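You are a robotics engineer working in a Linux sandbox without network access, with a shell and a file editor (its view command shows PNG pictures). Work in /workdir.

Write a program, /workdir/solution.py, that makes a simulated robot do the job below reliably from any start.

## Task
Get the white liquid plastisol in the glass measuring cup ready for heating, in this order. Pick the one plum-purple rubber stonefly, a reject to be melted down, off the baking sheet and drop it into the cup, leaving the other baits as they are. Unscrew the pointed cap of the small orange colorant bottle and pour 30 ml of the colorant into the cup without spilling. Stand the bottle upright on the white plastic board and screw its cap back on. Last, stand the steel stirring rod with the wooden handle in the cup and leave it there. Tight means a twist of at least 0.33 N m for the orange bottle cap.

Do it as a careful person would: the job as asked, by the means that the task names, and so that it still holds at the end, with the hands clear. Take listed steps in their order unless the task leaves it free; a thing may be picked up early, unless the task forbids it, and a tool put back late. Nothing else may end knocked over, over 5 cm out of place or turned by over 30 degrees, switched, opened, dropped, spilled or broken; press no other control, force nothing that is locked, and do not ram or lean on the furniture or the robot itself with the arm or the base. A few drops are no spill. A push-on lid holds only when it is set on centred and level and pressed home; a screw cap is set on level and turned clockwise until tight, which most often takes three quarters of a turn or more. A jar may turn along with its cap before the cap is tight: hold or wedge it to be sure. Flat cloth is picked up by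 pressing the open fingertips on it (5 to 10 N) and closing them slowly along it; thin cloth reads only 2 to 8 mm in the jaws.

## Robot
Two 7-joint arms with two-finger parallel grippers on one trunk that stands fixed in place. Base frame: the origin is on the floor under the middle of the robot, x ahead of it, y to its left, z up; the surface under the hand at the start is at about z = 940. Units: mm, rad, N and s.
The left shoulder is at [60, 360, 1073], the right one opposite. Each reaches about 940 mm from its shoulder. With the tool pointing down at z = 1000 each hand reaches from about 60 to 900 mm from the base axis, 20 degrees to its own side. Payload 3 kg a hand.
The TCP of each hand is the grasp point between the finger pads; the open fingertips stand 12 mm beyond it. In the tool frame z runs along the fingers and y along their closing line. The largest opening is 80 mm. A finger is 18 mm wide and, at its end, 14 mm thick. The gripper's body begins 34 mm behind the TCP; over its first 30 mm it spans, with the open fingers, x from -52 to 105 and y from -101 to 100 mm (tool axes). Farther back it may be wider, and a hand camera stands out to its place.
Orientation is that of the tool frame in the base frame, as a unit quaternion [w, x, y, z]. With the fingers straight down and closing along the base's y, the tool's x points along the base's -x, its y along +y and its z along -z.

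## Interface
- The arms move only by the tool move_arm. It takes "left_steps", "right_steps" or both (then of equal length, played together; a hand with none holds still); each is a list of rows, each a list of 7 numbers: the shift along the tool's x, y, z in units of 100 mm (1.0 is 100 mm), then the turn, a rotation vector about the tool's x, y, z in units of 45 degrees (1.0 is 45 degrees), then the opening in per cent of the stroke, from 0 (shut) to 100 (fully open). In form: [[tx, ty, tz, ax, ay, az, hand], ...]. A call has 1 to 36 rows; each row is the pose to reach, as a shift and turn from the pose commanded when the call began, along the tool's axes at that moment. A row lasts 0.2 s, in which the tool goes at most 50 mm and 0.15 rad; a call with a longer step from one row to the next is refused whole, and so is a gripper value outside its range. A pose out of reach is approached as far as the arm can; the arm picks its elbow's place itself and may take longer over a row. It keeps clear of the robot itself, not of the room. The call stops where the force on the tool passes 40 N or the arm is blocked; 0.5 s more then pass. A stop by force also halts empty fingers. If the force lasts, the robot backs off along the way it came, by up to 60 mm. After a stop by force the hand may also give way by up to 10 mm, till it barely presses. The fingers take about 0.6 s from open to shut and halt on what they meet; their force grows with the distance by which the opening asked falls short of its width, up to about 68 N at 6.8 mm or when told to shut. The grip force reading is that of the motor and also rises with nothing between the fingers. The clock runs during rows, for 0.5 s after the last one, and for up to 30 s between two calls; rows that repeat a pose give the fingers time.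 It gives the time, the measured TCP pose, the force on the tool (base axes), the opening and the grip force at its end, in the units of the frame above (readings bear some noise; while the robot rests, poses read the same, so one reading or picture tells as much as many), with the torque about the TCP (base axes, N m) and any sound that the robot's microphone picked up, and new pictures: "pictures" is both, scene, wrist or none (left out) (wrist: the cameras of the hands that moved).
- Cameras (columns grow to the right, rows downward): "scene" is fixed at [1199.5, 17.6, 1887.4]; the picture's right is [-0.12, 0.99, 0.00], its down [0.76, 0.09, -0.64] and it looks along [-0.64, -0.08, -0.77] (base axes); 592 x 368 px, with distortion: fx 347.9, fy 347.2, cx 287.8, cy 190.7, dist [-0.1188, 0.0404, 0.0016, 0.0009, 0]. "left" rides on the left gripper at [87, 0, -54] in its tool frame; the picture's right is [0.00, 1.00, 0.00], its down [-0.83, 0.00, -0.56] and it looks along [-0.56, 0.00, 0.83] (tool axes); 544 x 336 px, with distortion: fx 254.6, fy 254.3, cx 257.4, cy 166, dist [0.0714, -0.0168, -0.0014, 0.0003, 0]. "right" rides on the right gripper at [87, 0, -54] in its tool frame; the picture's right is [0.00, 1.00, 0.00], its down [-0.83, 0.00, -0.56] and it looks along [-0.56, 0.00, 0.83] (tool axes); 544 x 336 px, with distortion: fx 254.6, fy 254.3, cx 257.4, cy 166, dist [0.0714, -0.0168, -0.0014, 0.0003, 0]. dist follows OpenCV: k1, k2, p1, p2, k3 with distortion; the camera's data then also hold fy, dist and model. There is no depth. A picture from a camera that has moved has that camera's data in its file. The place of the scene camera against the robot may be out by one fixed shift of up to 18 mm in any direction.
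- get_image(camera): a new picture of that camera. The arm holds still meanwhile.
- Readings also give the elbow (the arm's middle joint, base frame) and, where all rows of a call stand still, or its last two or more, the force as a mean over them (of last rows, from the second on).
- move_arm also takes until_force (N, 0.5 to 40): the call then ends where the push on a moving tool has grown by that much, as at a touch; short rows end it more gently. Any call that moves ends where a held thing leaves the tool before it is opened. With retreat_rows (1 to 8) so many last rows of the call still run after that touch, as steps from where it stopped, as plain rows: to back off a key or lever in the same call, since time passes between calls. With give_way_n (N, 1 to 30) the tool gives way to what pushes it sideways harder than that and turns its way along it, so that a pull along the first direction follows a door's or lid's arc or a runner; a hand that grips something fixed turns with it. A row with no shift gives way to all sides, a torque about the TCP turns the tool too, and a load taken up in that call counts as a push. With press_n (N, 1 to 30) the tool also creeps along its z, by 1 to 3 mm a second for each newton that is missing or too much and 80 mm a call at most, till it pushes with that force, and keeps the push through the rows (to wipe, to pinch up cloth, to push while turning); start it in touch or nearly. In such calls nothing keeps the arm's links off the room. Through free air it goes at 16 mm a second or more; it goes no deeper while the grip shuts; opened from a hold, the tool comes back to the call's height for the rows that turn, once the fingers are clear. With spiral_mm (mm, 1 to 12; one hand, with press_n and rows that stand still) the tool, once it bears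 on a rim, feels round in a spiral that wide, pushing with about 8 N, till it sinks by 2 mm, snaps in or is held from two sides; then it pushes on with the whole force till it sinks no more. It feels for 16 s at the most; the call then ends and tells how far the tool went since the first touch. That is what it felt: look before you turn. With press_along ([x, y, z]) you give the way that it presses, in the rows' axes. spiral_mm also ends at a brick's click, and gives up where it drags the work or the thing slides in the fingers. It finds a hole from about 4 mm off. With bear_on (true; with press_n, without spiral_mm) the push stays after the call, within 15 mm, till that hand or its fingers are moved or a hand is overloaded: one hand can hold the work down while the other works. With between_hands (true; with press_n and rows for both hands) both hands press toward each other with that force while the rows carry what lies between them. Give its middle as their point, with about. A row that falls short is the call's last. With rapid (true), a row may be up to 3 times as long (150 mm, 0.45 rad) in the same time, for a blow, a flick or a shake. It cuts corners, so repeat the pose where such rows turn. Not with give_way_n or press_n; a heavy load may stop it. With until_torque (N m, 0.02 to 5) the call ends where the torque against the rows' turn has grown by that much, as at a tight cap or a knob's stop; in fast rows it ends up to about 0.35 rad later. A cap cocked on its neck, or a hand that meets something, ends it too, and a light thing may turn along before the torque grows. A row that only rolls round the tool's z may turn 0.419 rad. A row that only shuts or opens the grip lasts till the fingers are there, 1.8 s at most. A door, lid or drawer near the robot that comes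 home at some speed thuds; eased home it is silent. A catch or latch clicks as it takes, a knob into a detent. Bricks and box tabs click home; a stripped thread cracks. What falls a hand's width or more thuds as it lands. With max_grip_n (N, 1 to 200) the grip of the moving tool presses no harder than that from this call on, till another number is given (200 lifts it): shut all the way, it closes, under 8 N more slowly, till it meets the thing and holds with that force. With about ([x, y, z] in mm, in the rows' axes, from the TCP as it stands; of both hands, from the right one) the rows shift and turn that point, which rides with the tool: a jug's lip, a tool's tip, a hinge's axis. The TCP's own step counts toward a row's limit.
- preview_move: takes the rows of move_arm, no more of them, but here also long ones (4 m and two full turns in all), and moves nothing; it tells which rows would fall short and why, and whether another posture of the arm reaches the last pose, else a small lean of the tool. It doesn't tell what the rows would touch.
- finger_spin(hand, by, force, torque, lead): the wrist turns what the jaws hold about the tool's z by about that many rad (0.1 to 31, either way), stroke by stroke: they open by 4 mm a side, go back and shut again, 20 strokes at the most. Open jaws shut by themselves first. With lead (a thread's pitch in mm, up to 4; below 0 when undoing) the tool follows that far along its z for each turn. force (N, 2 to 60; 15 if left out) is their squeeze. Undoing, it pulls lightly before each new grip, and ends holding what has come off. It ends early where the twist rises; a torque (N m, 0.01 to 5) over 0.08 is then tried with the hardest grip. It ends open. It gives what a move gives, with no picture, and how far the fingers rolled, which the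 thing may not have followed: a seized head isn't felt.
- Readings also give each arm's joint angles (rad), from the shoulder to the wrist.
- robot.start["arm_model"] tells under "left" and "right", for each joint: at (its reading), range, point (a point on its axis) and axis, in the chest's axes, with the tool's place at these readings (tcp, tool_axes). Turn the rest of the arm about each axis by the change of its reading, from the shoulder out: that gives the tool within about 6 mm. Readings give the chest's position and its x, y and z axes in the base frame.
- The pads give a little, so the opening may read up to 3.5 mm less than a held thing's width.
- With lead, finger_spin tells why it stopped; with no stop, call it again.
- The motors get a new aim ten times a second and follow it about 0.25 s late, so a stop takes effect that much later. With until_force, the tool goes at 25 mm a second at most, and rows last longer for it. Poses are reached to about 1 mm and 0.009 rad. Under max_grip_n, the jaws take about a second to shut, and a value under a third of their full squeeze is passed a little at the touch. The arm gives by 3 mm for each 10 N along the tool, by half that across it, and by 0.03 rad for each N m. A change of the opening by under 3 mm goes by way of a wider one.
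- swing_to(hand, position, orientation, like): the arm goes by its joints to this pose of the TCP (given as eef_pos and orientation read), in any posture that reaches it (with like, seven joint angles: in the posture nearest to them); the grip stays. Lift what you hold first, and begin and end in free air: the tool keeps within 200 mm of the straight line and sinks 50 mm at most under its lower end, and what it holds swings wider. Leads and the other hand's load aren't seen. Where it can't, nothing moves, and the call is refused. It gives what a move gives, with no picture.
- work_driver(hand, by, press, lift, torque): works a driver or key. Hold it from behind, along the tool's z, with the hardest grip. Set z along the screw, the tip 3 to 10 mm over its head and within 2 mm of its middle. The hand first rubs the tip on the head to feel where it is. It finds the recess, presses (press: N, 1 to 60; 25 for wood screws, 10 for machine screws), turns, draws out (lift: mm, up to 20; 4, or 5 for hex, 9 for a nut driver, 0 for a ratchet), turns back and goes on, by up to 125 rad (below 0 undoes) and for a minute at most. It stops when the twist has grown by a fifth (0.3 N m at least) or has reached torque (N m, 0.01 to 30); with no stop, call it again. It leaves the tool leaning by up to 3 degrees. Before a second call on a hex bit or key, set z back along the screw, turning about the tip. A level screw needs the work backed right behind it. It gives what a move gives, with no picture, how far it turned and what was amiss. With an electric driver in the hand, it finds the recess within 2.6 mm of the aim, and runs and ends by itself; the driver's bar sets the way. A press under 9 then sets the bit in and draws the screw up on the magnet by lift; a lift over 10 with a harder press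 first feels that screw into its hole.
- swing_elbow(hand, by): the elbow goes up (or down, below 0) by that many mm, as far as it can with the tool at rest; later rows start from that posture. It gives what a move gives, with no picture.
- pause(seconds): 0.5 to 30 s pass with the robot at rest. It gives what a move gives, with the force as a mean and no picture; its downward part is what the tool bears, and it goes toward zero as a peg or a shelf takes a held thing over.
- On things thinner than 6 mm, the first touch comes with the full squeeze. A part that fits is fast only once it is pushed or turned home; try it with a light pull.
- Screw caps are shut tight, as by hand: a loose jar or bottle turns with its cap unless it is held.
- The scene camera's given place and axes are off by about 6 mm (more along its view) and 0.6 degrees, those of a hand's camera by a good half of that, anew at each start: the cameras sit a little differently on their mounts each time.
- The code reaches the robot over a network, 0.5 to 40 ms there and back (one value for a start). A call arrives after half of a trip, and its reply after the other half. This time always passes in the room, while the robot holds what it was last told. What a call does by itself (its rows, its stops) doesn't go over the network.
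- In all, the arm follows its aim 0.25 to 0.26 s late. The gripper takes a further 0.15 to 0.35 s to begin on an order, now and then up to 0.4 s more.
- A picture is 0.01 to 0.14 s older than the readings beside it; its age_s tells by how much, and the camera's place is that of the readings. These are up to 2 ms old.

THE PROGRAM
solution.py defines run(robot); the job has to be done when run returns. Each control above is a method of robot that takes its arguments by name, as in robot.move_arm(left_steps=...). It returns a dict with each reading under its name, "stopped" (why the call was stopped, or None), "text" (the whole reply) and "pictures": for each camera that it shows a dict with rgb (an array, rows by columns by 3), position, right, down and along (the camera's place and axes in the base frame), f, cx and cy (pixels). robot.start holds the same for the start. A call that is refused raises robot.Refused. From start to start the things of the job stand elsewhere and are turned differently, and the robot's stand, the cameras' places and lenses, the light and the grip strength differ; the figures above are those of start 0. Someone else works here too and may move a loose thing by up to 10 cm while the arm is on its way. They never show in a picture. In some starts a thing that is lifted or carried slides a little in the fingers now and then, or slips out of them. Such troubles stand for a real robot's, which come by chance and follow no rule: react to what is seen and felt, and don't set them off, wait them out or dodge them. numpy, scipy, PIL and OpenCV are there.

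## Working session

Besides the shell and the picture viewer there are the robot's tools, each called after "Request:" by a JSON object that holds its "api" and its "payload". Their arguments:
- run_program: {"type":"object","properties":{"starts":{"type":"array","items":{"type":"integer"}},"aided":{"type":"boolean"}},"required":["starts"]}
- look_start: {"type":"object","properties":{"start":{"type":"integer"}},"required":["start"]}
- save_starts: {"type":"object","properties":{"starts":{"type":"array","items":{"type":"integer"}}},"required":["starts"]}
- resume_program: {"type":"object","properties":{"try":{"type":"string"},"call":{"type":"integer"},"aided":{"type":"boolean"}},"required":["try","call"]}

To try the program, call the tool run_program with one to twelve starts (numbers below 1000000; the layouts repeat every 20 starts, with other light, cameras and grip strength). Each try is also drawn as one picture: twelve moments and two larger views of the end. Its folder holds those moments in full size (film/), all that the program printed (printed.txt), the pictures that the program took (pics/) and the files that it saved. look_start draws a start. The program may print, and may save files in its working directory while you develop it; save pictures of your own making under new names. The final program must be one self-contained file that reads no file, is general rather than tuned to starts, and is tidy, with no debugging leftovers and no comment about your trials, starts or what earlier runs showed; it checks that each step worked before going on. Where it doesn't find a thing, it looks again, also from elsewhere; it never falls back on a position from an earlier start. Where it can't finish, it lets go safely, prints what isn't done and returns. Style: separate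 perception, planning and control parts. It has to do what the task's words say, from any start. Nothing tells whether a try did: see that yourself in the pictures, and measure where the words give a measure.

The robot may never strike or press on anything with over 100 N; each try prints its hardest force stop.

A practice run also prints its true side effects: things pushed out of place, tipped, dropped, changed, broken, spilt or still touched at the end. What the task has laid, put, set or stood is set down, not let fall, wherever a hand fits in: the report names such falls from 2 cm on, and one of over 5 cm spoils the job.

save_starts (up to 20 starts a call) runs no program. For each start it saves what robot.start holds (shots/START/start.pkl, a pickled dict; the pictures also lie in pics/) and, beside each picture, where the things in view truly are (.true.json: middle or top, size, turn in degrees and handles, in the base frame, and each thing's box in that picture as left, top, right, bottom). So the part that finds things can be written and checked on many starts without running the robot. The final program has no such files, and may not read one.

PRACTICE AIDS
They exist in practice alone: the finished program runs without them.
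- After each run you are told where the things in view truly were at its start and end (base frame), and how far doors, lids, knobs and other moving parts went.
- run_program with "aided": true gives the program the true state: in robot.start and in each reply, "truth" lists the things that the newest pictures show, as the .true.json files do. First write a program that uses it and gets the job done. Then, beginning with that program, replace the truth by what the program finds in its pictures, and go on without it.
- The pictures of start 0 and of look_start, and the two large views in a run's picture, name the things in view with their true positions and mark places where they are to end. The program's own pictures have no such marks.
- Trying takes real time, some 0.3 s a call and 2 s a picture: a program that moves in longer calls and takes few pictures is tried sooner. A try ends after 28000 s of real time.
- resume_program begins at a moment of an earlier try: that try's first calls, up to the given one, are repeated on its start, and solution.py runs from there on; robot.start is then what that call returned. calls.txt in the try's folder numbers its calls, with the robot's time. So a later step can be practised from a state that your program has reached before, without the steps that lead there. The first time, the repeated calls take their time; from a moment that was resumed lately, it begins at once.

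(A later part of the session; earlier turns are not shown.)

View /tmp/m1.png

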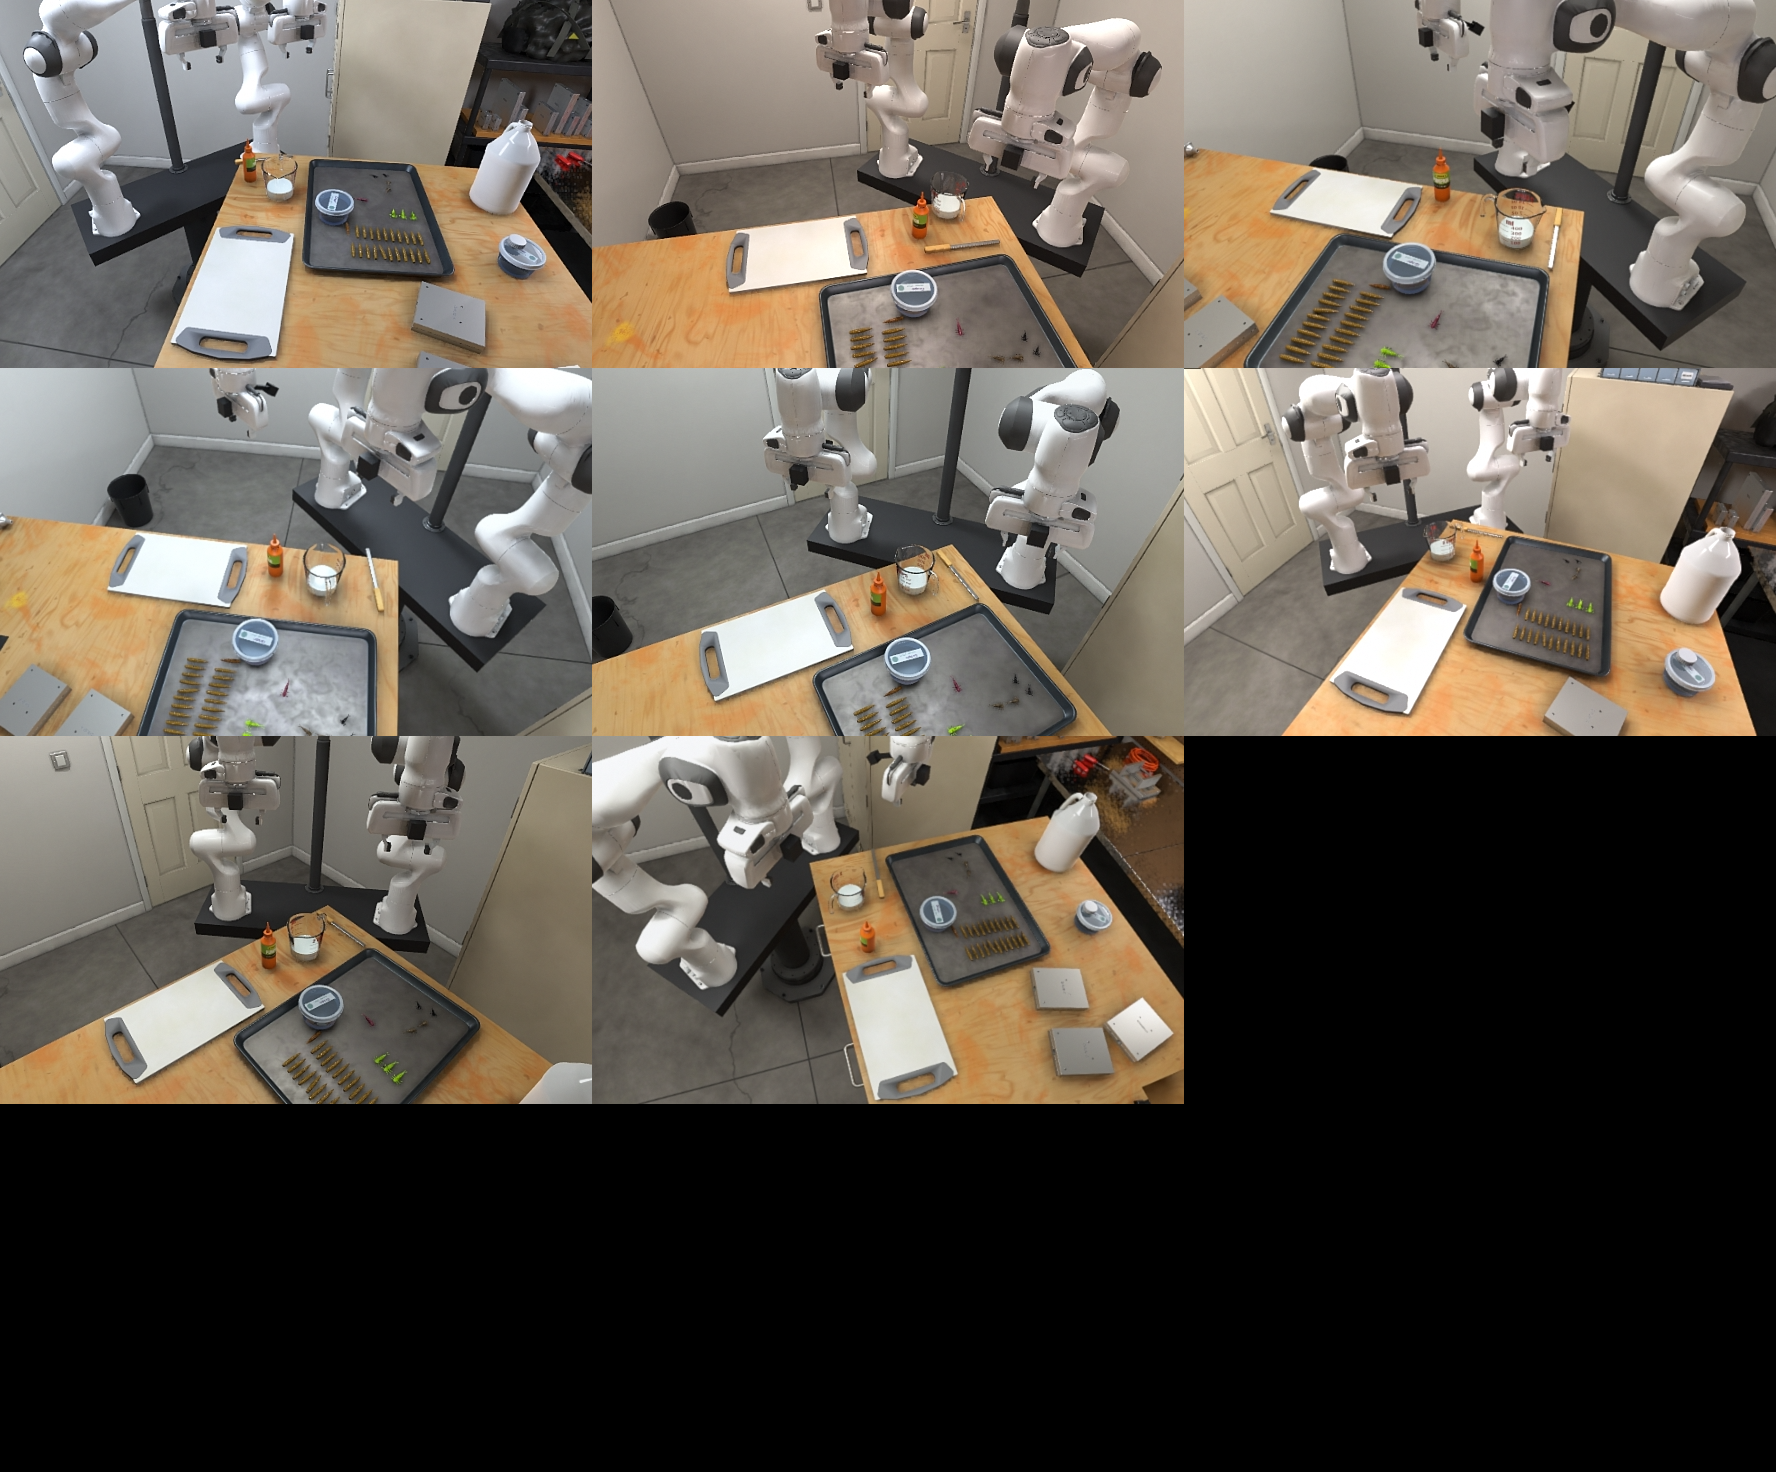

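```bash
mkdir -p /workdir/dev && cd /workdir && cat > dev/lib0.py <<'E'
import numpy as np, cv2
from scipy.spatial.transform import Rotation as Rot
np.set_printoptions(precision=3,suppress=True,linewidth=160)
def quat2R(q): return Rot.from_quat([q[1],q[2],q[3],q[0]]).as_matrix()
def R2quat(R):
    x,y,z,w=Rot.from_matrix(R).as_quat(); return [float(w),float(x),float(y),float(z)]
def rot(axis,a):
    axis=np.asarray(axis,float); return Rot.from_rotvec(axis/np.linalg.norm(axis)*a).as_matrix()
DOWN=np.diag([-1.,1,-1])
def down(yaw): return rot([0,0,1],yaw)@DOWN
def frame(z,x):
    z=np.asarray(z,float);z=z/np.linalg.norm(z);x=np.asarray(x,float);x=x-z*(x@z);x/=np.linalg.norm(x)
    return np.column_stack([x,np.cross(z,x),z])
def side(az,pitch=0):
    z=np.array([np.cos(az)*np.cos(pitch),np.sin(az)*np.cos(pitch),-np.sin(pitch)])
    h=np.array([np.cos(az),np.sin(az),0])
    return frame(z,np.array([0,0,1.])*np.cos(pitch)+h*np.sin(pitch))
def rodr(a,t):
    K=np.array([[0,-a[2],a[1]],[a[2],0,-a[0]],[-a[1],a[0],0]])
    return np.eye(3)+np.sin(t)*K+(1-np.cos(t))*K@K
class Kin:
    def __init__(s,start,hand):
        m=start['arm_model'][hand]; c=np.array(start['chest position'])
        s.at=np.array(m['at']); s.lo,s.hi=np.array(m['range']).T
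        s.pt=np.array(m['point'])+c; s.ax=np.array(m['axis']); s.ax/=np.linalg.norm(s.ax,axis=1)[:,None]
        s.tcp=np.array(m['tcp'])+c; s.R0=np.array(m['tool_axes']).T
    def fk(s,q):
        R=np.eye(3);t=np.zeros(3);P=[];A=[]
        for i in range(7):
            p=R@s.pt[i]+t; a=R@s.ax[i]; P.append(p);A.append(a)
            Q=rodr(a,q[i]-s.at[i]); R=Q@R; t=Q@(t-p)+p
        return R@s.tcp+t,R@s.R0,np.array(P),np.array(A)
    def ik(s,p,R,q0,it=80,m=0.05):
        q=np.array(q0,float)
        for k in range(it):
            pp,RR,P,A=s.fk(q)
            e=np.r_[(p-pp)/300,Rot.from_matrix(R@RR.T).as_rotvec()]
            if np.abs(e).max()<5e-4: return q
            J=np.vstack([np.cross(A,pp-P).T/300,A.T])
            free=np.ones(7)
            for _ in range(3):
                Jf=J*free
                dq=Jf.T@np.linalg.solve(Jf@Jf.T+1e-3*np.eye(6),e)
                bad=((q<=s.lo+m+1e-6)&(dq<0))|((q>=s.hi-m-1e-6)&(dq>0))
                if not bad.any(): break
                free[bad]=0
            dq*=min(1,0.4/ (np.abs(dq).max()+1e-9))
            q=np.clip(q+dq,s.lo+m,s.hi-m)
        return None
class Bot:
    def __init__(s,robot):
        s.r=robot; s.last=robot.start; s.cmd={}; s.grip={}
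        for h in ('left','right'):
            s.sync(h); s.grip[h]=100 if s.last[h+'_gripper_force']<3 and s.last[h+'_finger_gap']>78 else 0
    def pose(s,h): return np.array(s.last[h+'_eef_pos']),quat2R(s.last[h+'_orientation'])
    def q(s,h): return np.array(s.last[h+'_joint angles'])
    def sync(s,h): s.cmd[h]=s.pose(h)
    def rows(s,h,p,R,g,step=45,astep=0.14,hold=0):
        p0,R0=s.cmd[h]; d=R0.T@(np.asarray(p)-p0); w=Rot.from_matrix(R0.T@R).as_rotvec()
        n=int(max(1,np.ceil(np.linalg.norm(d)/step),np.ceil(np.linalg.norm(w)/astep)))
        return [[*map(float,d*min(k,n)/n/100),*map(float,w*min(k,n)/n/(np.pi/4)),g] for k in range(1,n+1+hold)]
    def move(s,h,p=None,R=None,g=None,step=45,astep=0.14,hold=0,**kw):
        p=s.cmd[h][0] if p is None else np.asarray(p,float); R=s.cmd[h][1] if R is None else R
        if g is not None: s.grip[h]=g
        while True:
            rows=s.rows(h,p,R,s.grip[h],step,astep,hold)
            part=rows[:36]
            k=dict(kw)
            if len(rows)>36: k.pop('pictures',None)
            s.last=s.r.move_arm(**{h+'_steps':part},**k)
            p0,R0=s.cmd[h]; e=np.array(part[-1])
            s.cmd[h]=(p0+R0@e[:3]*100,R0@Rot.from_rotvec(e[3:6]*np.pi/4).as_matrix())
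            pp,RR=s.pose(h)
            if s.last['stopped'] or np.linalg.norm(pp-s.cmd[h][0])>5:
                print('MOVE stopped/short',s.last['stopped'],pp,s.cmd[h][0],s.extra()); s.sync(h); break
            if len(rows)<=36: break
        return s.last
    def extra(s,r=None):
        r=r or s.last
        return [l for l in r['text'].split('\n') if not l.startswith(('left_','right_','chest','clock'))]
    def swing(s,h,p,R,like=None):
        kw={} if like is None else dict(like=[float(v) for v in like])
        s.last=s.r.swing_to(hand=h,position=[float(v) for v in p],orientation=R2quat(R),**kw); s.sync(h); return s.last
    def show(s,h):
        L=s.last; print('  t=%.1f'%L['clock'],h,L[h+'_eef_pos'],'F',L[h+'_contact_force'],'M',L[h+'_moment'],'gap',L[h+'_finger_gap'],L[h+'_gripper_force'],'q',L[h+'_joint angles'],s.extra())
E
cat > dev/k1.py <<'E'
import sys; sys.path.insert(0,'/workdir/dev')
from lib0 import *
import pickle
st=pickle.load(open('/workdir/shots/0/start.pkl','rb'))
K=Kin(st,'left'); rng=np.random.default_rng(0)
for tgt in ([710,-229,1005],[675,-125,1005]):
  for az in (-60,-42,-25):
    for pitch in (0,10,20):
        sols=[]
        for i in range(40):
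            q=K.ik(np.array(tgt,float),side(np.radians(az),np.radians(pitch)),rng.uniform(K.lo,K.hi))
            if q is not None:
                _,_,P,A=K.fk(q); sols.append((P[3][2]+P[4][2],q,P))
        sols.sort(key=lambda a:-a[0])
        print(tgt,az,pitch,len(sols))
        for s in sols[:2]: print('     ',s[1],'elbow',s[2][3].round(),'wrist',s[2][4].round())
E
python3 dev/k1.py
```

```text
[710, -229, 1005] -60 0 19
      [0.65  0.885 0.078 1.226 2.511 0.614 0.474] elbow [ 292.  175. 1210.] wrist [ 572.  -70. 1083.]
      [ 1.127  0.984 -0.635  1.284  2.76   0.787  0.814] elbow [ 233.  110. 1193.] wrist [ 551.  -82. 1065.]
[710, -229, 1005] -60 10 21
      [-2.612 -0.924 -2.809  1.12   2.206  0.312  0.588] elbow [ 305.  186. 1201.] wrist [ 572.  -88. 1113.]
      [-2.62  -0.927 -2.796  1.118  2.201  0.307  0.583] elbow [ 306.  187. 1201.] wrist [ 573.  -88. 1113.]
[710, -229, 1005] -60 20 13
      [0.594 0.926 0.301 1.103 1.743 0.164 1.076] elbow [ 295.  172. 1200.] wrist [ 553. -112. 1115.]
      [0.519 0.952 0.441 1.096 1.657 0.109 1.059] elbow [ 304.  180. 1196.] wrist [ 554. -112. 1116.]
[710, -229, 1005] -42 0 0
[710, -229, 1005] -42 10 0
[710, -229, 1005] -42 20 22
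      [ 0.69   1.071 -0.052  0.73  -2.545 -0.141 -0.573] elbow [ 307.  162. 1152.] wrist [ 616.  -80. 1145.]
      [ 0.79   1.077  0.035  0.718  2.572 -0.147  0.561] elbow [ 281.  133. 1150.] wrist [ 553. -151. 1146.]
[710, -229, 1005] -25 0 16
      [ 0.904  0.897 -0.205  1.214 -2.49   0.572 -0.401] elbow [ 257.  137. 1207.] wrist [ 537. -110. 1086.]
      [-2.609 -0.907 -2.795  1.261 -2.667  0.712 -0.655] elbow [ 301.  185. 1207.] wrist [ 545.  -93. 1075.]
[710, -229, 1005] -25 10 20
      [ 0.834  0.898 -0.154  1.139 -2.282  0.364 -0.649] elbow [ 270.  148. 1206.] wrist [ 559. -100. 1110.]
      [-2.181 -0.933  2.776  1.11  -2.221  0.291 -0.552] elbow [ 256.  131. 1199.] wrist [ 557. -107. 1115.]
[710, -229, 1005] -25 20 16
      [ 0.546  0.913  0.266  1.143 -2.026  0.365 -1.199] elbow [ 304.  186. 1203.] wrist [ 578.  -77. 1106.]
      [-2.138 -0.979  2.594  1.086 -1.603  0.054 -1.038] elbow [ 258.  129. 1191.] wrist [ 580.  -85. 1118.]
[675, -125, 1005] -60 0 18
      [ 0.694  0.591 -0.115  1.75   2.55   0.89   0.471] elbow [ 254.  211. 1290.] wrist [ 537.   34. 1083.]
      [ 0.718  0.592 -0.143  1.751  2.556  0.896  0.481] elbow [ 252.  208. 1290.] wrist [ 536.   34. 1083.]
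[675, -125, 1005] -60 10 23
      [-2.806 -0.605 -2.797  1.661  2.349  0.538  0.434] elbow [ 281.  254. 1289.] wrist [ 548.   21. 1120.]
      [ 1.133  0.657 -0.61   1.731  2.495  0.812  0.794] elbow [ 207.  157. 1282.] wrist [ 524.   11. 1102.]
[675, -125, 1005] -60 20 23
      [-2.81  -0.619 -2.731  1.593  2.113  0.303  0.649] elbow [ 281.  249. 1287.] wrist [ 544.   -4. 1142.]
      [ 1.018  0.611 -0.443  1.665  2.227  0.588  0.938] elbow [ 217.  173. 1289.] wrist [ 525.   -8. 1125.]
[675, -125, 1005] -42 0 0
[675, -125, 1005] -42 10 0
[675, -125, 1005] -42 20 19
      [ 0.9    0.613 -0.247  1.541  2.79   0.241  0.463] elbow [ 230.  179. 1286.] wrist [ 524.  -42. 1150.]
      [ 0.919  0.615 -0.269  1.543  2.781  0.245  0.484] elbow [ 228.  177. 1285.] wrist [ 523.  -43. 1149.]
[675, -125, 1005] -25 0 2
      [-2.726 -0.6   -2.809  1.768 -2.802  0.848 -0.421] elbow [ 271.  237. 1290.] wrist [ 503.   -5. 1085.]
      [ 1.674  1.209 -1.26   1.623 -2.674  0.408  0.698] elbow [ 107.   49. 1161.] wrist [ 464.  -89. 1072.]
[675, -125, 1005] -25 10 18
      [ 0.939  0.592 -0.294  1.653 -2.653  0.485 -0.231] elbow [ 222.  179. 1291.] wrist [ 512.  -27. 1125.]
      [ 1.037  0.614 -0.41   1.643 -2.657  0.459 -0.161] elbow [ 212.  167. 1288.] wrist [ 510.  -32. 1127.]
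[675, -125, 1005] -25 20 26
      [ 0.869  0.606 -0.263  1.553 -2.472  0.241 -0.44 ] elbow [ 235.  186. 1287.] wrist [ 539.  -20. 1151.]
      [ 0.931  0.619 -0.338  1.542 -2.49   0.22  -0.381] elbow [ 229.  178. 1285.] wrist [ 538.  -25. 1153.]
```

```bash
cd /workdir && cat > solution.py <<'E'
import sys; sys.path.insert(0,'/workdir/dev')
from lib0 import *
def run(robot):
    b=Bot(robot)
    print(robot.start.get('truth'))
    for s in (0.5,2,10,30,30):
        r=robot.pause(seconds=s); print(s,r['left_contact_force'],r['left_moment'],r['right_contact_force'],r['right_moment'],b.extra(r))
    print({k:v for k,v in r.items() if k!='text'})
    b.move('right',[450,-300,1300])
    b.move('left',[739,183,1050],pictures='wrist'); b.show('left')
    b.move('left',[400,130,1130],pictures='wrist'); b.show('left')
    b.move('left',[480,230,1300]); 
    b.move('right',[470,-47,1180],pictures='wrist'); b.show('right')
    b.move('right',[540,64,1150],pictures='wrist'); b.show('right')
    b.move('right',[500,-200,1300])
    # look at the right hand with the left camera
    R=side(np.radians(-80),np.radians(-20))
    print(robot.preview_move(left_steps=b.rows('left',[480,100,1300],R,100,step=1000,astep=4)))
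    K=Kin(robot.start,'left')
    q=K.ik(np.array([500,60,1330.]),R,np.array([0.3,0.2,0,1.8,1.8,1.2,0.3]));print(q)
    b.swing('left',[500,60,1330],R,like=q); b.show('left')
    robot.get_image(camera='left')
    b.move('right',R=down(np.pi/2),pictures='none'); robot.get_image(camera='left'); b.show('right')
    robot.get_image(camera='scene')
E
```

```text
(no output)
```

Request:
{"api": "run_program", "payload": {"starts": [0], "aided": true}}

```text
start 0: the program ran to its end; ended at 96 s after 18 calls; force stops 0; side effects: none; picture: runs/002_start0/film.png
truly, at the start (base frame, mm): plum stonefly middle [739.0, 183.0, 947.0], turned 37.0 degrees; measuring cup middle [469.0, -47.0, 998.0], turned -126.0 degrees; orange colorant bottle middle [546.0, 64.0, 1003.0], turned 126.0 degrees; white board top [778.0, -297.0, 950.0], turned -45.0 degrees; stirring rod middle [374.0, 105.0, 948.0], turned 45.0 degrees; orange bottle cap middle [546.0, 64.0, 1080.0], turned 126.0 degrees; black stonefly middle [675.0, 321.0, 947.0], turned 10.0 degrees; tub lid middle [738.0, 55.0, 999.0], turned -45.0 degrees; black stonefly middle [695.0, 357.0, 947.0], turned 5.0 degrees; brown stonefly middle [737.0, 324.0, 947.0], turned 125.0 degrees; brown stonefly middle [761.0, 288.0, 947.0], turned 105.0 degrees
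truly, at the end (base frame, mm): plum stonefly middle [739.0, 183.0, 947.0], turned 37.0 degrees; measuring cup middle [469.0, -47.0, 998.0], turned -126.0 degrees; orange colorant bottle middle [546.0, 64.0, 1003.0], turned 126.0 degrees; white board top [778.0, -297.0, 950.0], turned -45.0 degrees; stirring rod middle [374.0, 105.0, 948.0], turned 45.0 degrees; orange bottle cap middle [546.0, 64.0, 1080.0], turned 126.0 degrees; tub lid middle [738.0, 55.0, 999.0], turned -45.0 degrees; plastisol puck middle [738.0, 55.0, 967.0], turned -45.0 degrees; bait tub middle [738.0, 55.0, 974.0], turned -45.0 degrees
truly, parts that move: hook drawer slides from 0 (shut) to 300 (open) mm: 0 at the start, 0 to 0 on the way, 0 at the end
ap 79.9 0.1 q [0.286, -0.478, 0.267, 2.386, 0.127, 1.22, 0.482] ["left joints allow a turn about the tool's z of: [5.236, -2.443]"]
  t=84.4 right [468.1, -47.6, 1180.7] F [0.1, 0.2, 0.5] M [0.04, 0.02, -0.03] gap 80.0 0.0 q [0.276, -0.161, 0.351, 1.958, 0.054, 1.339, 0.611] ["right joints allow a turn about the tool's z of: [1.396, -4.189]"]
  t=85.7 right [539.9, 64.2, 1149.0] F [0.2, 1.1, 0.0] M [0.01, 0.01, -0.01] gap 80.0 0.0 q [0.365, 0.278, 0.419, 1.527, -0.113, 1.365, 0.794] ["right joints allow a turn about the tool's z of: [1.222, -4.887]"]
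{'stopped': None, 'text': 'every row is in reach', 'every row is in reach': '', 'truth': [{'name': 'plum stonefly', 'centre': [739.0, 183.0, 947.0], 'size': [36.0, 8.0, 7.0], 'yaw': 37.0, 'tilt': 0, 'foot_top_z': [944.0, 951.0]}, {'name': 'measuring cup', 'centre': [469.0, -47.0, 998.0], 'size': [154.0, 111.0, 116.0], 'yaw': -126.0, 'tilt': 0, 'foot_top_z': [940.0, 1056.0], 'handles': [[509.0, 8.0, 1012.0]]}, {'name': 'orange colorant bottle', 'centre': [546.0, 64.0, 1003.0], 'size': [44.0, 44.0, 126.0], 'yaw': 126.0, 'tilt': 0, 'foot_top_z': [940.0, 1066.0]}, {'name': 'white board', 'top': [778.0, -297.0, 950.0], 'size': [260.0, 190.0], 'yaw': -45.0}, {'name': 'stirring rod', 'centre': [374.0, 105.0, 948.0], 'size': [222.0, 18.0, 16.0], 'yaw': 45.0, 'tilt': 0, 'foot_top_z': [940.0, 956.0]}, {'name': 'orange bottle cap', 'centre': [546.0, 64.0, 1080.0], 'size': [24.0, 24.0, 43.0], 'yaw': 126.0, 'tilt': 0, 'foot_top_z': [1058.0, 1101.0]}, {'name': 'black stonefly', 'centre': [675.0, 321.0, 947.0], 'size': [22.0, 7.0, 6.0], 'yaw': 10.0, 'tilt': 0, 'foot_top_z': [944.0, 950.0]}, {'name': 'tub lid', 'centre': [738.0, 55.0, 999.0], 'size': [114.0, 114.0, 12.0], 'yaw': -45.0, 'tilt': 0, 'foot_top_z': [993.0, 1005.0]}, {'name': 'black stonefly', 'centre': [695.0, 357.0, 947.0], 'size': [22.0, 7.0, 6.0], 'yaw': 5.0, 'tilt': 0, 'foot_top_z': [944.0, 950.0]}, {'name': 'brown stonefly', 'centre': [737.0, 324.0, 947.0], 'size': [27.0, 8.0, 7.0], 'yaw': 125.0, 'tilt': 0, 'foot_top_z': [944.0, 951.0]}], 'pictures': {}}
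[ 0.272 -0.36   0.029  2.379  2.113  1.335  0.974]
  t=92.0 left [499.5, 60.0, 1329.8] F [-0.2, 0.1, 0.5] M [0.01, 0.04, -0.01] gap 79.9 0.1 q [0.291, -0.361, 0.012, 2.381, 2.11, 1.33, 0.969] []
  t=95.7 right [500.4, -199.9, 1300.1] F [-0.7, 0.2, -0.5] M [-0.03, 0.03, 0.02] gap 80.0 0.1 q [0.286, -0.246, 0.052, 1.749, 0.014, 1.641, -1.234] ["right joints allow a turn about the tool's z of: [3.316, -2.443]"]
```

```bash
cd /workdir; ls runs/002_start0 runs/002_start0/pics; cat runs/002_start0/calls.txt | cut -c1-200; sed -n 2,10p runs/002_start0/printed.txt | cut -c1-900
cat > dev/mont.py <<'E'
import sys
from PIL import Image, ImageDraw
out,cols,scale=sys.argv[1],int(sys.argv[2]),float(sys.argv[3]); fs=sys.argv[4:]
ims=[Image.open(f).convert('RGB') for f in fs]
ims=[i.resize((int(i.width*scale),int(i.height*scale)),Image.BICUBIC) for i in ims]
w=max(i.width for i in ims);h=max(i.height for i in ims)
W=Image.new('RGB',(w*cols,h*((len(ims)+cols-1)//cols)))
for k,(i,f) in enumerate(zip(ims,fs)):
    ImageDraw.Draw(i).text((3,3),'/'.join(f.split('/')[-3:]),fill=(255,255,0))
    W.paste(i,(w*(k%cols),h*(k//cols)))
W.save(out)
E
python3 dev/mont.py /tmp/m.png 2 1.6 $(ls runs/002_start0/pics/*.png | grep -v 000_)
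```

```text
runs/002_start0:
calls.txt
film
film.png
pics
printed.txt
solution.py

runs/002_start0/pics:
000_left.json
000_left.png
000_right.json
000_right.png
000_scene.json
000_scene.png
010_left.json
010_left.png
011_left.json
011_left.png
014_right.json
014_right.png
015_right.json
015_right.png
020_left.json
020_left.png
023_left.json
023_left.png
024_scene.json
024_scene.png
1 1.1 s pause
2 3.6 s pause
3 14.1 s pause
4 44.7 s pause
5 75.2 s pause
6 76.5 s move_arm
7 78.7 s move_arm
8 81.0 s move_arm
9 82.5 s move_arm
10 84.4 s move_arm
11 85.7 s move_arm
12 88.4 s move_arm
13 88.5 s preview_move
14 92.0 s swing_to
15 92.0 s get_image
16 95.7 s move_arm
17 95.7 s get_image
18 95.8 s get_image
0.5 [-1.0, -0.1, 0.0] [0.01, 0.0, -0.02] [-1.0, 0.1, 0.2] [0.0, -0.04, 0.01] []
2 [-1.0, 0.1, 0.3] [0.02, 0.02, 0.0] [0.3, 0.6, -0.2] [0.02, 0.03, 0.01] []
10 [0.1, 0.1, 0.2] [-0.01, -0.04, -0.01] [0.2, -0.2, -0.1] [-0.01, 0.0, -0.01] []
30 [0.2, 0.9, 0.0] [0.0, 0.02, -0.01] [0.2, -0.5, -0.9] [0.01, 0.01, 0.0] []
30 [0.2, -0.2, -0.4] [-0.01, 0.0, -0.02] [-0.4, -0.3, 0.2] [0.03, -0.01, 0.02] []
{'stopped': None, 'clock': 75.2, 'left_eef_pos': [484.9, 230.7, 1296.4], 'left_orientation': [0.0, 0.0, 1.0, 0.0], 'left_contact_force': [0.2, -0.2, -0.4], 'left_mean force': [-0.04, -0.03, -0.05], 'left_moment': [-0.01, 0.0, -0.02], 'left_finger_gap': 79.9, 'left_gripper_force': 0.1, 'left_joint angles': [0.126, -0.328, 0.134, 1.836, 0.044, 1.63, 0.257], 'left_elbow': [34.8, 352.7, 1400.4], 'right_eef_pos': [452.3, -176.3, 1389.3], 'right_orientation': [0.0, 0.0, 1.0, 0.0], 'right_contact_force': [-0.4, -0.3, 0.2], 'right_mean force': [-0.01, 0.01, -0.06], 'right_moment': [0.03, -0.01, 0.02], 'right_finger_gap': 80.0, 'right_gripper_force': 0.1, 'right_joint angles': [0.209, -0.244, 0.18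, 1.497, 0.045, 1.885, 0.398], 'right_elbow': [59.5, -348.2, 1400.1], 'chest position': [0.0, 0.1, 1073.1], 'chest axes': [[1.0, 0.0, 0.0], [0.0, 1.0, 0.0], [0.0, 0.0, 1.0]], 'truth': [{'name': 'plum sto
  t=78.7 left [738.7, 182.6, 1049.9] F [-1.2, 0.1, 1.8] M [0.0, -0.01, -0.01] gap 79.9 0.1 q [0.148, 0.51, 0.14, 1.41, -0.072, 1.23, 0.295] ["left joints allow a turn about the tool's z of: [4.189, -1.92]"]
  t=81.0 left [400.6, 130.7, 1129.5] F [0.7, 0.1, -0.5] M [0.0, 0.01, -0.03] gap 79.9 0.1 q [0.286, -0.478, 0.267, 2.386, 0.127, 1.22, 0.482] ["left joints allow a turn about the tool's z of: [5.236, -2.443]"]
  t=84.4 right [468.1, -47.6, 1180.7] F [0.1, 0.2, 0.5] M [0.04, 0.02, -0.03] gap 80.0 0.0 q [0.276, -0.161, 0.351, 1.958, 0.054, 1.339, 0.611] ["right joints allow a turn about the tool's z of: [1.396, -4.189]"]
```

View /tmp/m.png

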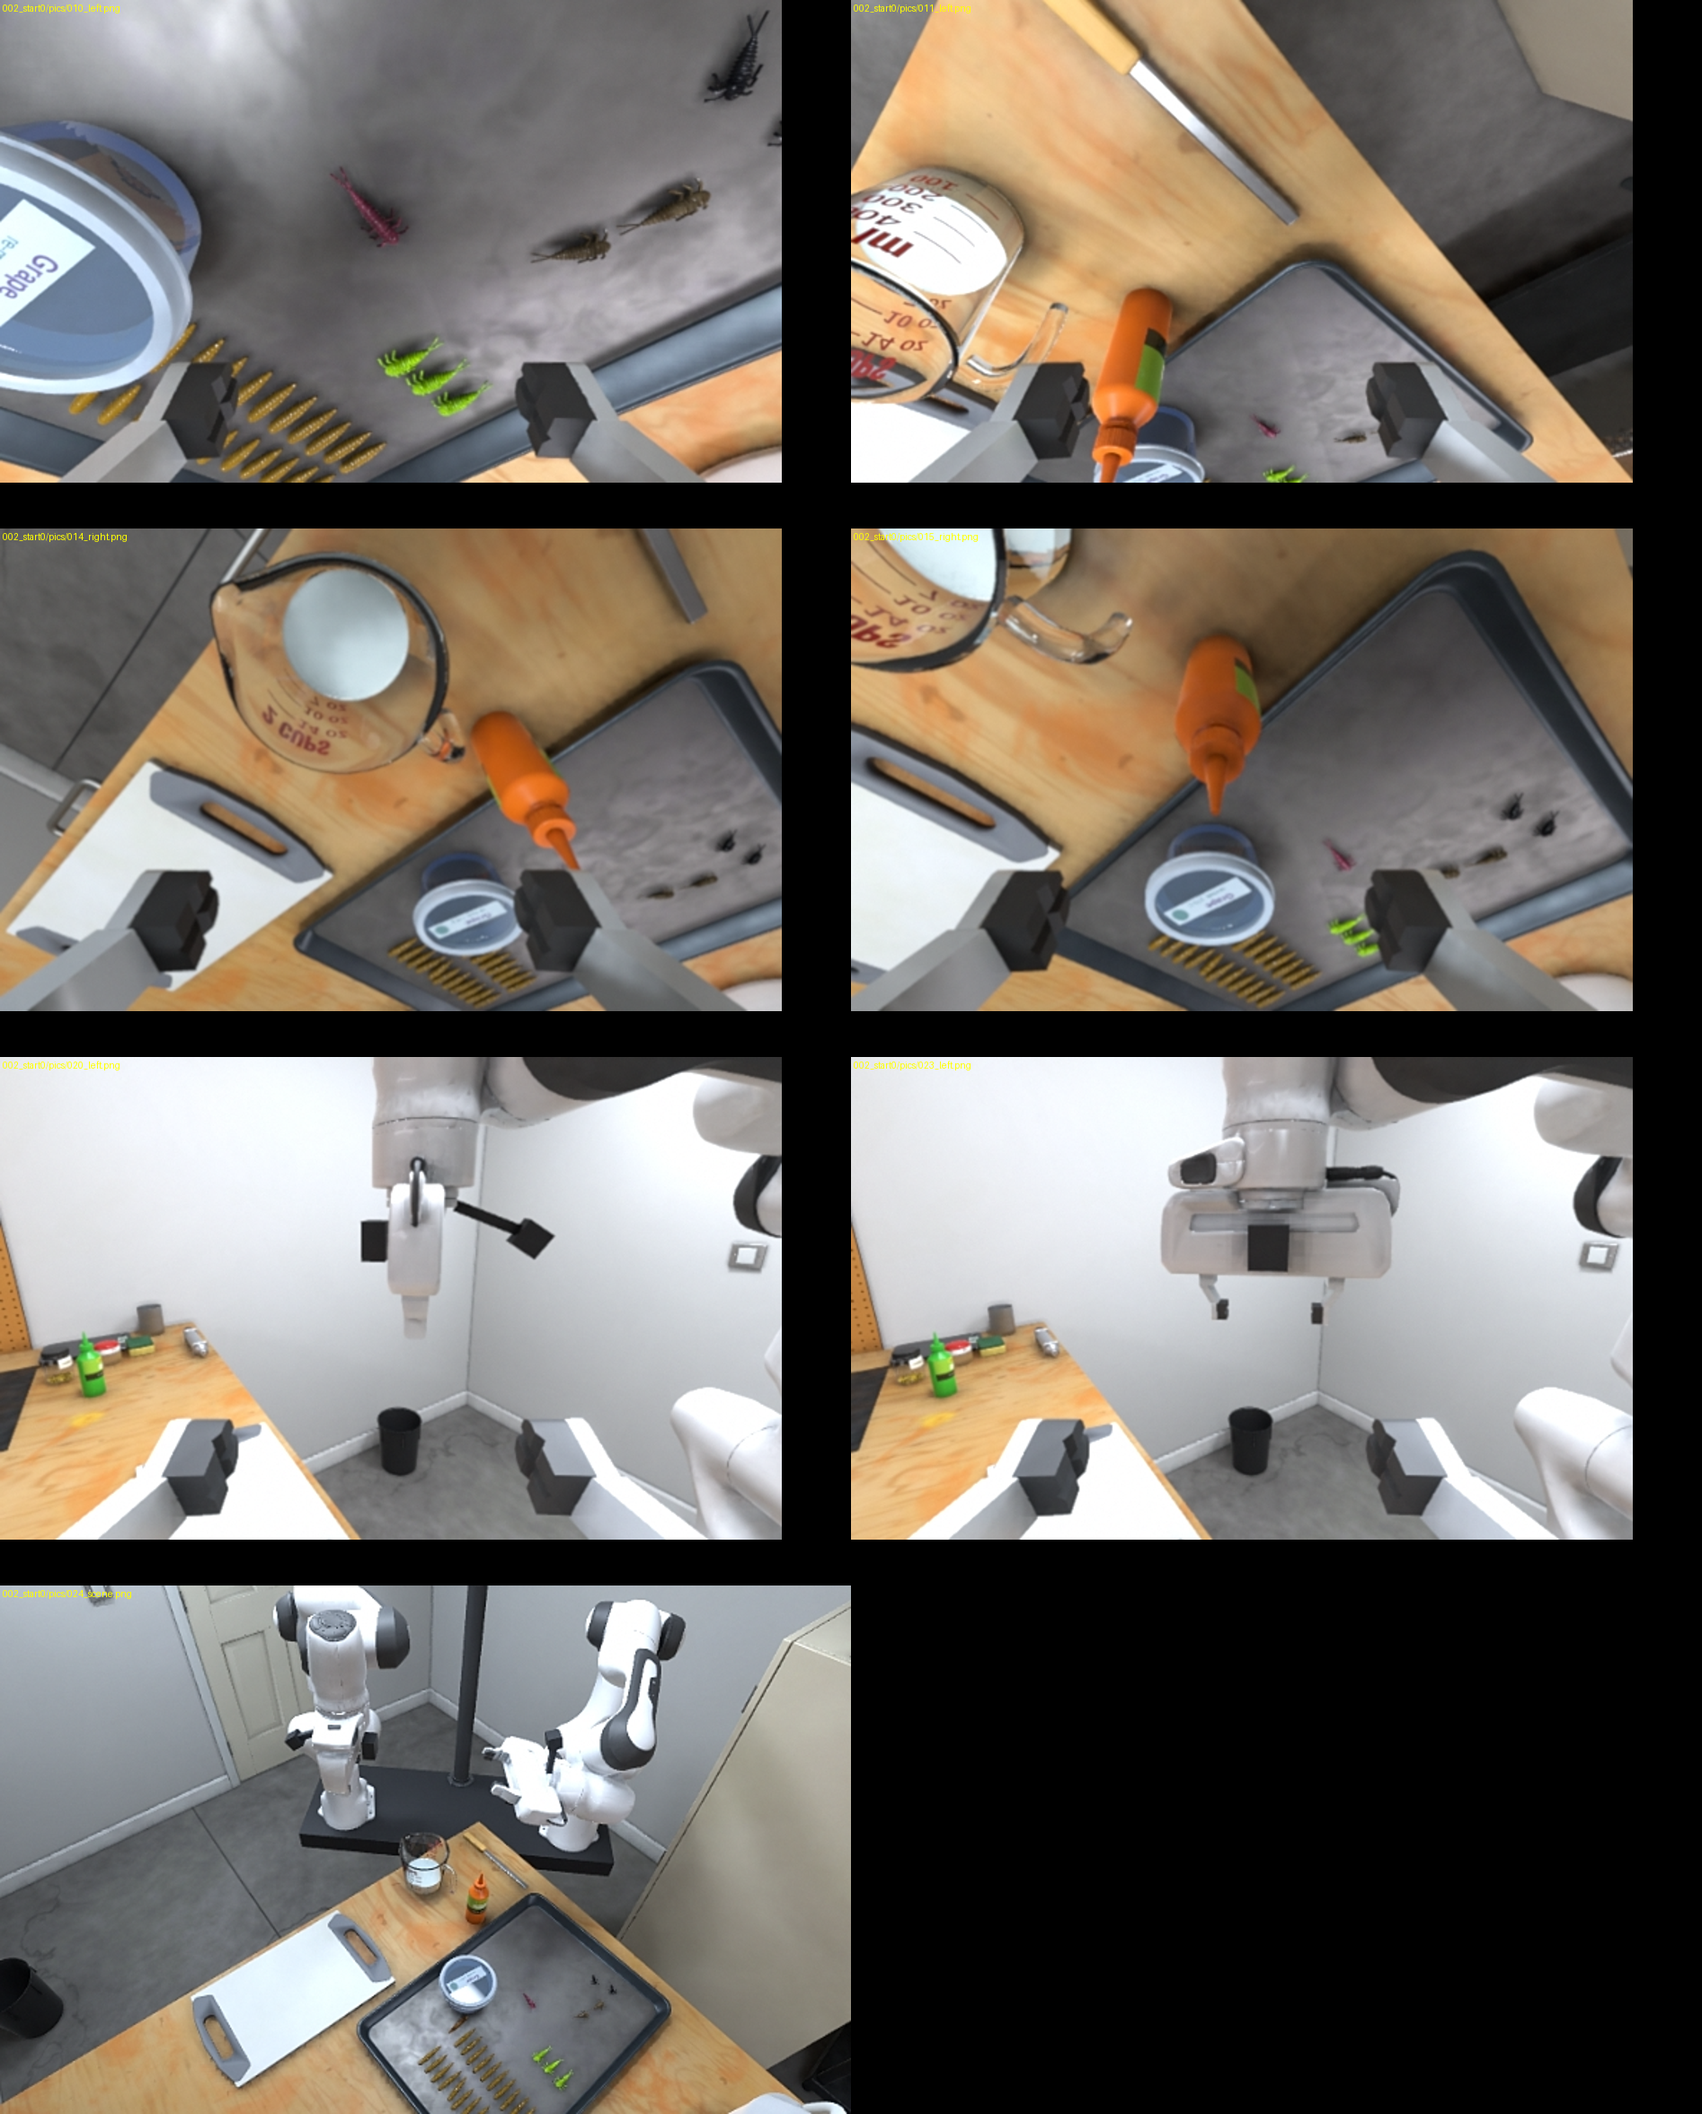

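```bash
cd /workdir && cat > solution.py <<'E'
import sys,time; sys.path.insert(0,'/workdir/dev')
from lib0 import *
def run(robot):
    b=Bot(robot)
    for s in (5,30):
        t=time.time(); F=[]
        for k in range(8):
            r=robot.pause(seconds=s); F.append(r['left_mean force']+r['right_mean force'])
        print(s,time.time()-t,np.mean(F,0),np.std(F,0,ddof=1)); print(np.array(F)[:,[2,5]].T)
    b.move('right',[550,-400,1400])
    K=Kin(robot.start,'left')
    R=side(np.radians(-60)); p=np.array([712,-231,1180.])
    q=K.ik(p-R[:,2]*150,R,np.array([0.65,0.6,0.078,1.4,2.4,0.7,0.474]));print(q)
    b.swing('left',p-R[:,2]*150,R,like=q); b.show('left')
    b.move('left',p,g=55); b.show('left')
    r=robot.pause(seconds=30); print(r['left_mean force'])
    b.move('right',[712,-231,1400],g=40); b.show('right')
    for yaw in (-60,-30,0,30,60,90,120,150,180):
        out=[]
        for dz in (100,90,80,75,70,65,60):
            rows=b.rows('right',[712,-231,1400],down(np.radians(yaw)),40,step=1000,astep=1)+b.rows('right',p+[0,0,dz],down(np.radians(yaw)),40,step=1000,astep=4)
            t=robot.preview_move(right_steps=rows)['text']
            out.append(t)
            if 'every row' not in t: print(yaw,dz,t); break
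        else: print(yaw,'all ok')
    robot.get_image(camera='scene')
E
```

```text
(no output)
```

Request:
{"api": "run_program", "payload": {"starts": [0]}}

```text
start 0: the program ran to its end; ended at 328 s after 31 calls; force stops 0; side effects: none; picture: runs/003_start0/film.png
truly, at the start (base frame, mm): plum stonefly middle [739.0, 183.0, 947.0], turned 37.0 degrees; measuring cup middle [469.0, -47.0, 998.0], turned -126.0 degrees; orange colorant bottle middle [546.0, 64.0, 1003.0], turned 126.0 degrees; white board top [778.0, -297.0, 950.0], turned -45.0 degrees; stirring rod middle [374.0, 105.0, 948.0], turned 45.0 degrees; orange bottle cap middle [546.0, 64.0, 1080.0], turned 126.0 degrees; black stonefly middle [675.0, 321.0, 947.0], turned 10.0 degrees; tub lid middle [738.0, 55.0, 999.0], turned -45.0 degrees; black stonefly middle [695.0, 357.0, 947.0], turned 5.0 degrees; brown stonefly middle [737.0, 324.0, 947.0], turned 125.0 degrees; brown stonefly middle [761.0, 288.0, 947.0], turned 105.0 degrees
truly, at the end (base frame, mm): plum stonefly middle [739.0, 183.0, 947.0], turned 37.0 degrees; measuring cup middle [469.0, -47.0, 998.0], turned -126.0 degrees; orange colorant bottle middle [546.0, 64.0, 1003.0], turned 126.0 degrees; white board top [778.0, -297.0, 950.0], turned -45.0 degrees; stirring rod middle [374.0, 105.0, 948.0], turned 45.0 degrees; plastic board middle [778.0, -297.0, 945.0], turned -45.0 degrees; tub lid middle [738.0, 55.0, 999.0], turned -45.0 degrees; orange bottle cap middle [546.0, 64.0, 1080.0], turned 126.0 degrees; plastisol puck middle [738.0, 55.0, 967.0], turned -45.0 degrees; bait tub middle [738.0, 55.0, 974.0], turned -45.0 degrees; olive grub middle [874.0, -4.0, 949.0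], turned -43.0 degrees; amber grub middle [807.0, 46.0, 949.0]; olive grub middle [888.0, 10.0, 949.0], turned -44.0 degrees; tool drawer middle [856.0, -309.0, 835.0], slid to 0.0 (shut 0.0, open 300.0); olive grub middle [832.0, 60.0, 949.0], turned -43.0 degrees; olive grub middle [903.0, 23.0, 949.0], turned -43.0 degrees
truly, parts that move: hook drawer slides from 0 (shut) to 300 (open) mm: 0 at the start, 0 to 0 on the way, 0 at the end; tool drawer slides from 0 (shut) to 300 (open) mm: 0 at the start, 0 to 0 on the way, 0 at the end
  0.    0.   -0.03]]
[0.551 0.227 0.08  1.844 2.386 0.634 0.63 ]
  t=294.2 left [636.6, -101.6, 1179.7] F [0.7, 0.4, -0.3] M [0.03, -0.02, 0.0] gap 79.9 0.0 q [0.501, 0.229, 0.134, 1.843, 2.393, 0.628, 0.614] []
  t=295.7 left [710.9, -231.3, 1179.7] F [0.4, -0.2, -0.8] M [0.03, 0.01, 0.02] gap 43.8 0.0 q [0.665, 0.721, 0.119, 1.107, 2.222, 0.37, 0.806] ["left joints allow a turn about the tool's z of: [5.236, -1.396]"]
[-0.04, -0.01, -0.02]
MOVE stopped/short None [ 629.7 -315.3 1398.7] [ 712. -231. 1400.] ['right hand out of reach, approached as far as the arm can: row 4 (row 4: the arm is stretched; short by 40.0 mm and 0.0 rad)', "right joints allow a turn about the tool's z of: [1.92, -3.665]"]
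  t=328.0 right [629.7, -315.3, 1398.7] F [0.5, 0.2, -0.1] M [-0.02, -0.02, 0.01] gap 31.7 0.0 q [0.091, 0.511, -0.03, 0.412, 0.016, 2.217, 0.077] ['right hand out of reach, approached as far as the arm can: row 4 (row 4: the arm is stretched; short by 40.0 mm and 0.0 rad)', "right joints allow a turn about the tool's z of: [1.92, -3.665]"]
-60 100 right hand would fall short: row 1, 2, 3 (row 1: the arm is stretched; short by 57.0 mm and 0.489 rad; another posture of the arm reaches the last pose)
-30 100 right hand would fall short: row 1, 2 (row 1: the arm is stretched; short by 116.0 mm and 0.506 rad; another posture of the arm reaches the last pose)
0 100 right hand would fall short: row 1, 2 (row 1: the arm is stretched; short by 116.0 mm and 0.0 rad; another posture of the arm reaches the last pose)
30 100 right hand would fall short: row 1, 2 (row 1: the arm is stretched; short by 116.0 mm and 0.524 rad; another posture of the arm reaches the last pose)
60 100 right hand would fall short: row 1, 2, 3 (row 1: the arm is stretched; short by 57.0 mm and 0.506 rad; another posture of the arm reaches the last pose)
90 100 right hand would fall short: row 1, 2, 3 (row 1: the arm is stretched; short by 55.0 mm and 0.733 rad; another posture of the arm reaches the last pose)
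120 100 right hand would fall short: row 1, 2, 3, 4 (row 1: the arm is stretched; short by 36.0 mm and 0.628 rad; another posture of the arm reaches the last pose)
150 100 right hand would fall short: row 1, 2, 3, 4 (row 1: the arm is stretched; short by 36.0 mm and 0.785 rad; another posture of the arm reaches the last pose)
180 100 right hand would fall short: row 1, 2, 3, 4, 5 (row 1: the arm is stretched; short by 26.0 mm and 0.663 rad; another posture of the arm reaches the last pose)
```

```bash
cd /workdir; cat $(ls -d runs/* | tail -1)/printed.txt
```

```text
5 56.199256896972656 [-0.     0.    -0.02   0.01   0.018 -0.021] [0.079 0.074 0.076 0.081 0.067 0.098]
[[ 0.   -0.04 -0.06 -0.04 -0.11 -0.02 -0.04  0.15]
 [ 0.1  -0.06  0.03 -0.03 -0.14 -0.14 -0.05  0.12]]
30 446.58953189849854 [-0.005 -0.001 -0.002 -0.003 -0.003 -0.014] [0.025 0.033 0.038 0.029 0.029 0.023]
[[ 0.    0.02  0.03  0.04 -0.01 -0.08  0.01 -0.03]
 [-0.05  0.    0.01 -0.04  0.    0.    0.   -0.03]]
[0.551 0.227 0.08  1.844 2.386 0.634 0.63 ]
  t=294.2 left [636.6, -101.6, 1179.7] F [0.7, 0.4, -0.3] M [0.03, -0.02, 0.0] gap 79.9 0.0 q [0.501, 0.229, 0.134, 1.843, 2.393, 0.628, 0.614] []
  t=295.7 left [710.9, -231.3, 1179.7] F [0.4, -0.2, -0.8] M [0.03, 0.01, 0.02] gap 43.8 0.0 q [0.665, 0.721, 0.119, 1.107, 2.222, 0.37, 0.806] ["left joints allow a turn about the tool's z of: [5.236, -1.396]"]
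[-0.04, -0.01, -0.02]
MOVE stopped/short None [ 629.7 -315.3 1398.7] [ 712. -231. 1400.] ['right hand out of reach, approached as far as the arm can: row 4 (row 4: the arm is stretched; short by 40.0 mm and 0.0 rad)', "right joints allow a turn about the tool's z of: [1.92, -3.665]"]
  t=328.0 right [629.7, -315.3, 1398.7] F [0.5, 0.2, -0.1] M [-0.02, -0.02, 0.01] gap 31.7 0.0 q [0.091, 0.511, -0.03, 0.412, 0.016, 2.217, 0.077] ['right hand out of reach, approached as far as the arm can: row 4 (row 4: the arm is stretched; short by 40.0 mm and 0.0 rad)', "right joints allow a turn about the tool's z of: [1.92, -3.665]"]
-60 100 right hand would fall short: row 1, 2, 3 (row 1: the arm is stretched; short by 57.0 mm and 0.489 rad; another posture of the arm reaches the last pose)
-30 100 right hand would fall short: row 1, 2 (row 1: the arm is stretched; short by 116.0 mm and 0.506 rad; another posture of the arm reaches the last pose)
0 100 right hand would fall short: row 1, 2 (row 1: the arm is stretched; short by 116.0 mm and 0.0 rad; another posture of the arm reaches the last pose)
30 100 right hand would fall short: row 1, 2 (row 1: the arm is stretched; short by 116.0 mm and 0.524 rad; another posture of the arm reaches the last pose)
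60 100 right hand would fall short: row 1, 2, 3 (row 1: the arm is stretched; short by 57.0 mm and 0.506 rad; another posture of the arm reaches the last pose)
90 100 right hand would fall short: row 1, 2, 3 (row 1: the arm is stretched; short by 55.0 mm and 0.733 rad; another posture of the arm reaches the last pose)
120 100 right hand would fall short: row 1, 2, 3, 4 (row 1: the arm is stretched; short by 36.0 mm and 0.628 rad; another posture of the arm reaches the last pose)
150 100 right hand would fall short: row 1, 2, 3, 4 (row 1: the arm is stretched; short by 36.0 mm and 0.785 rad; another posture of the arm reaches the last pose)
180 100 right hand would fall short: row 1, 2, 3, 4, 5 (row 1: the arm is stretched; short by 26.0 mm and 0.663 rad; another posture of the arm reaches the last pose)
```

```bash
cd /workdir && cat > solution.py <<'E'
import sys,time; sys.path.insert(0,'/workdir/dev')
from lib0 import *
def T(r,n):
    for t in r.get('truth',[]):
        if t['name']==n: return t
def run(robot):
    b=Bot(robot)
    bot=np.array(T(robot.start,'orange colorant bottle')['centre'])
    b.move('left',[400,330,1300])
    b.move('right',[bot[0],bot[1],1140],down(np.radians(60)),g=60)
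    b.move('right',[bot[0],bot[1],1071]); b.show('right')
    b.move('right',g=0,pictures='wrist'); b.show('right')
    b.move('right',[bot[0],bot[1],1200]); b.show('right')
    b.move('right',[712,-231,1200],down(np.radians(120)),pictures='wrist'); b.show('right')
    print(T(b.last,'orange colorant bottle'),T(b.last,'orange bottle cap'))
    K=Kin(robot.start,'left')
    R=side(np.radians(-60)); p=np.array([712,-231,1200-131+57.])
    p0=p-R[:,2]*130+[0,0,30]
    q=K.ik(p0,R,np.array([0.65,0.6,0.078,1.4,2.4,0.7,0.474]));print(q)
    b.swing('left',p0,R,like=q); b.show('left')
    b.move('left',p-R[:,2]*70,pictures='wrist'); b.show('left')
    for dz in (20,10,0,-10):
        print(dz,robot.preview_move(left_steps=b.rows('left',p+[0,0,dz],R,100,step=10))['text'])
    b.move('left',p,step=15,pictures='both'); b.show('left'); b.show('right')
    b.move('left',g=0,pictures='wrist'); b.show('left'); b.show('right')
    for a in (-90,-60,-30,30,60,90):
        print(a,robot.preview_move(right_steps=b.rows('right',b.cmd['right'][0],down(np.radians(120+a)),0))['text'])
    b.last=robot.finger_spin(hand='right',by=-12,force=40,torque=1.0,lead=-3); b.show('right'); b.show('left')
    r=robot.get_image(camera='left'); print(T(r,'orange colorant bottle'),T(r,'orange bottle cap'))
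    robot.get_image(camera='right')
E
```

```text
(no output)
```

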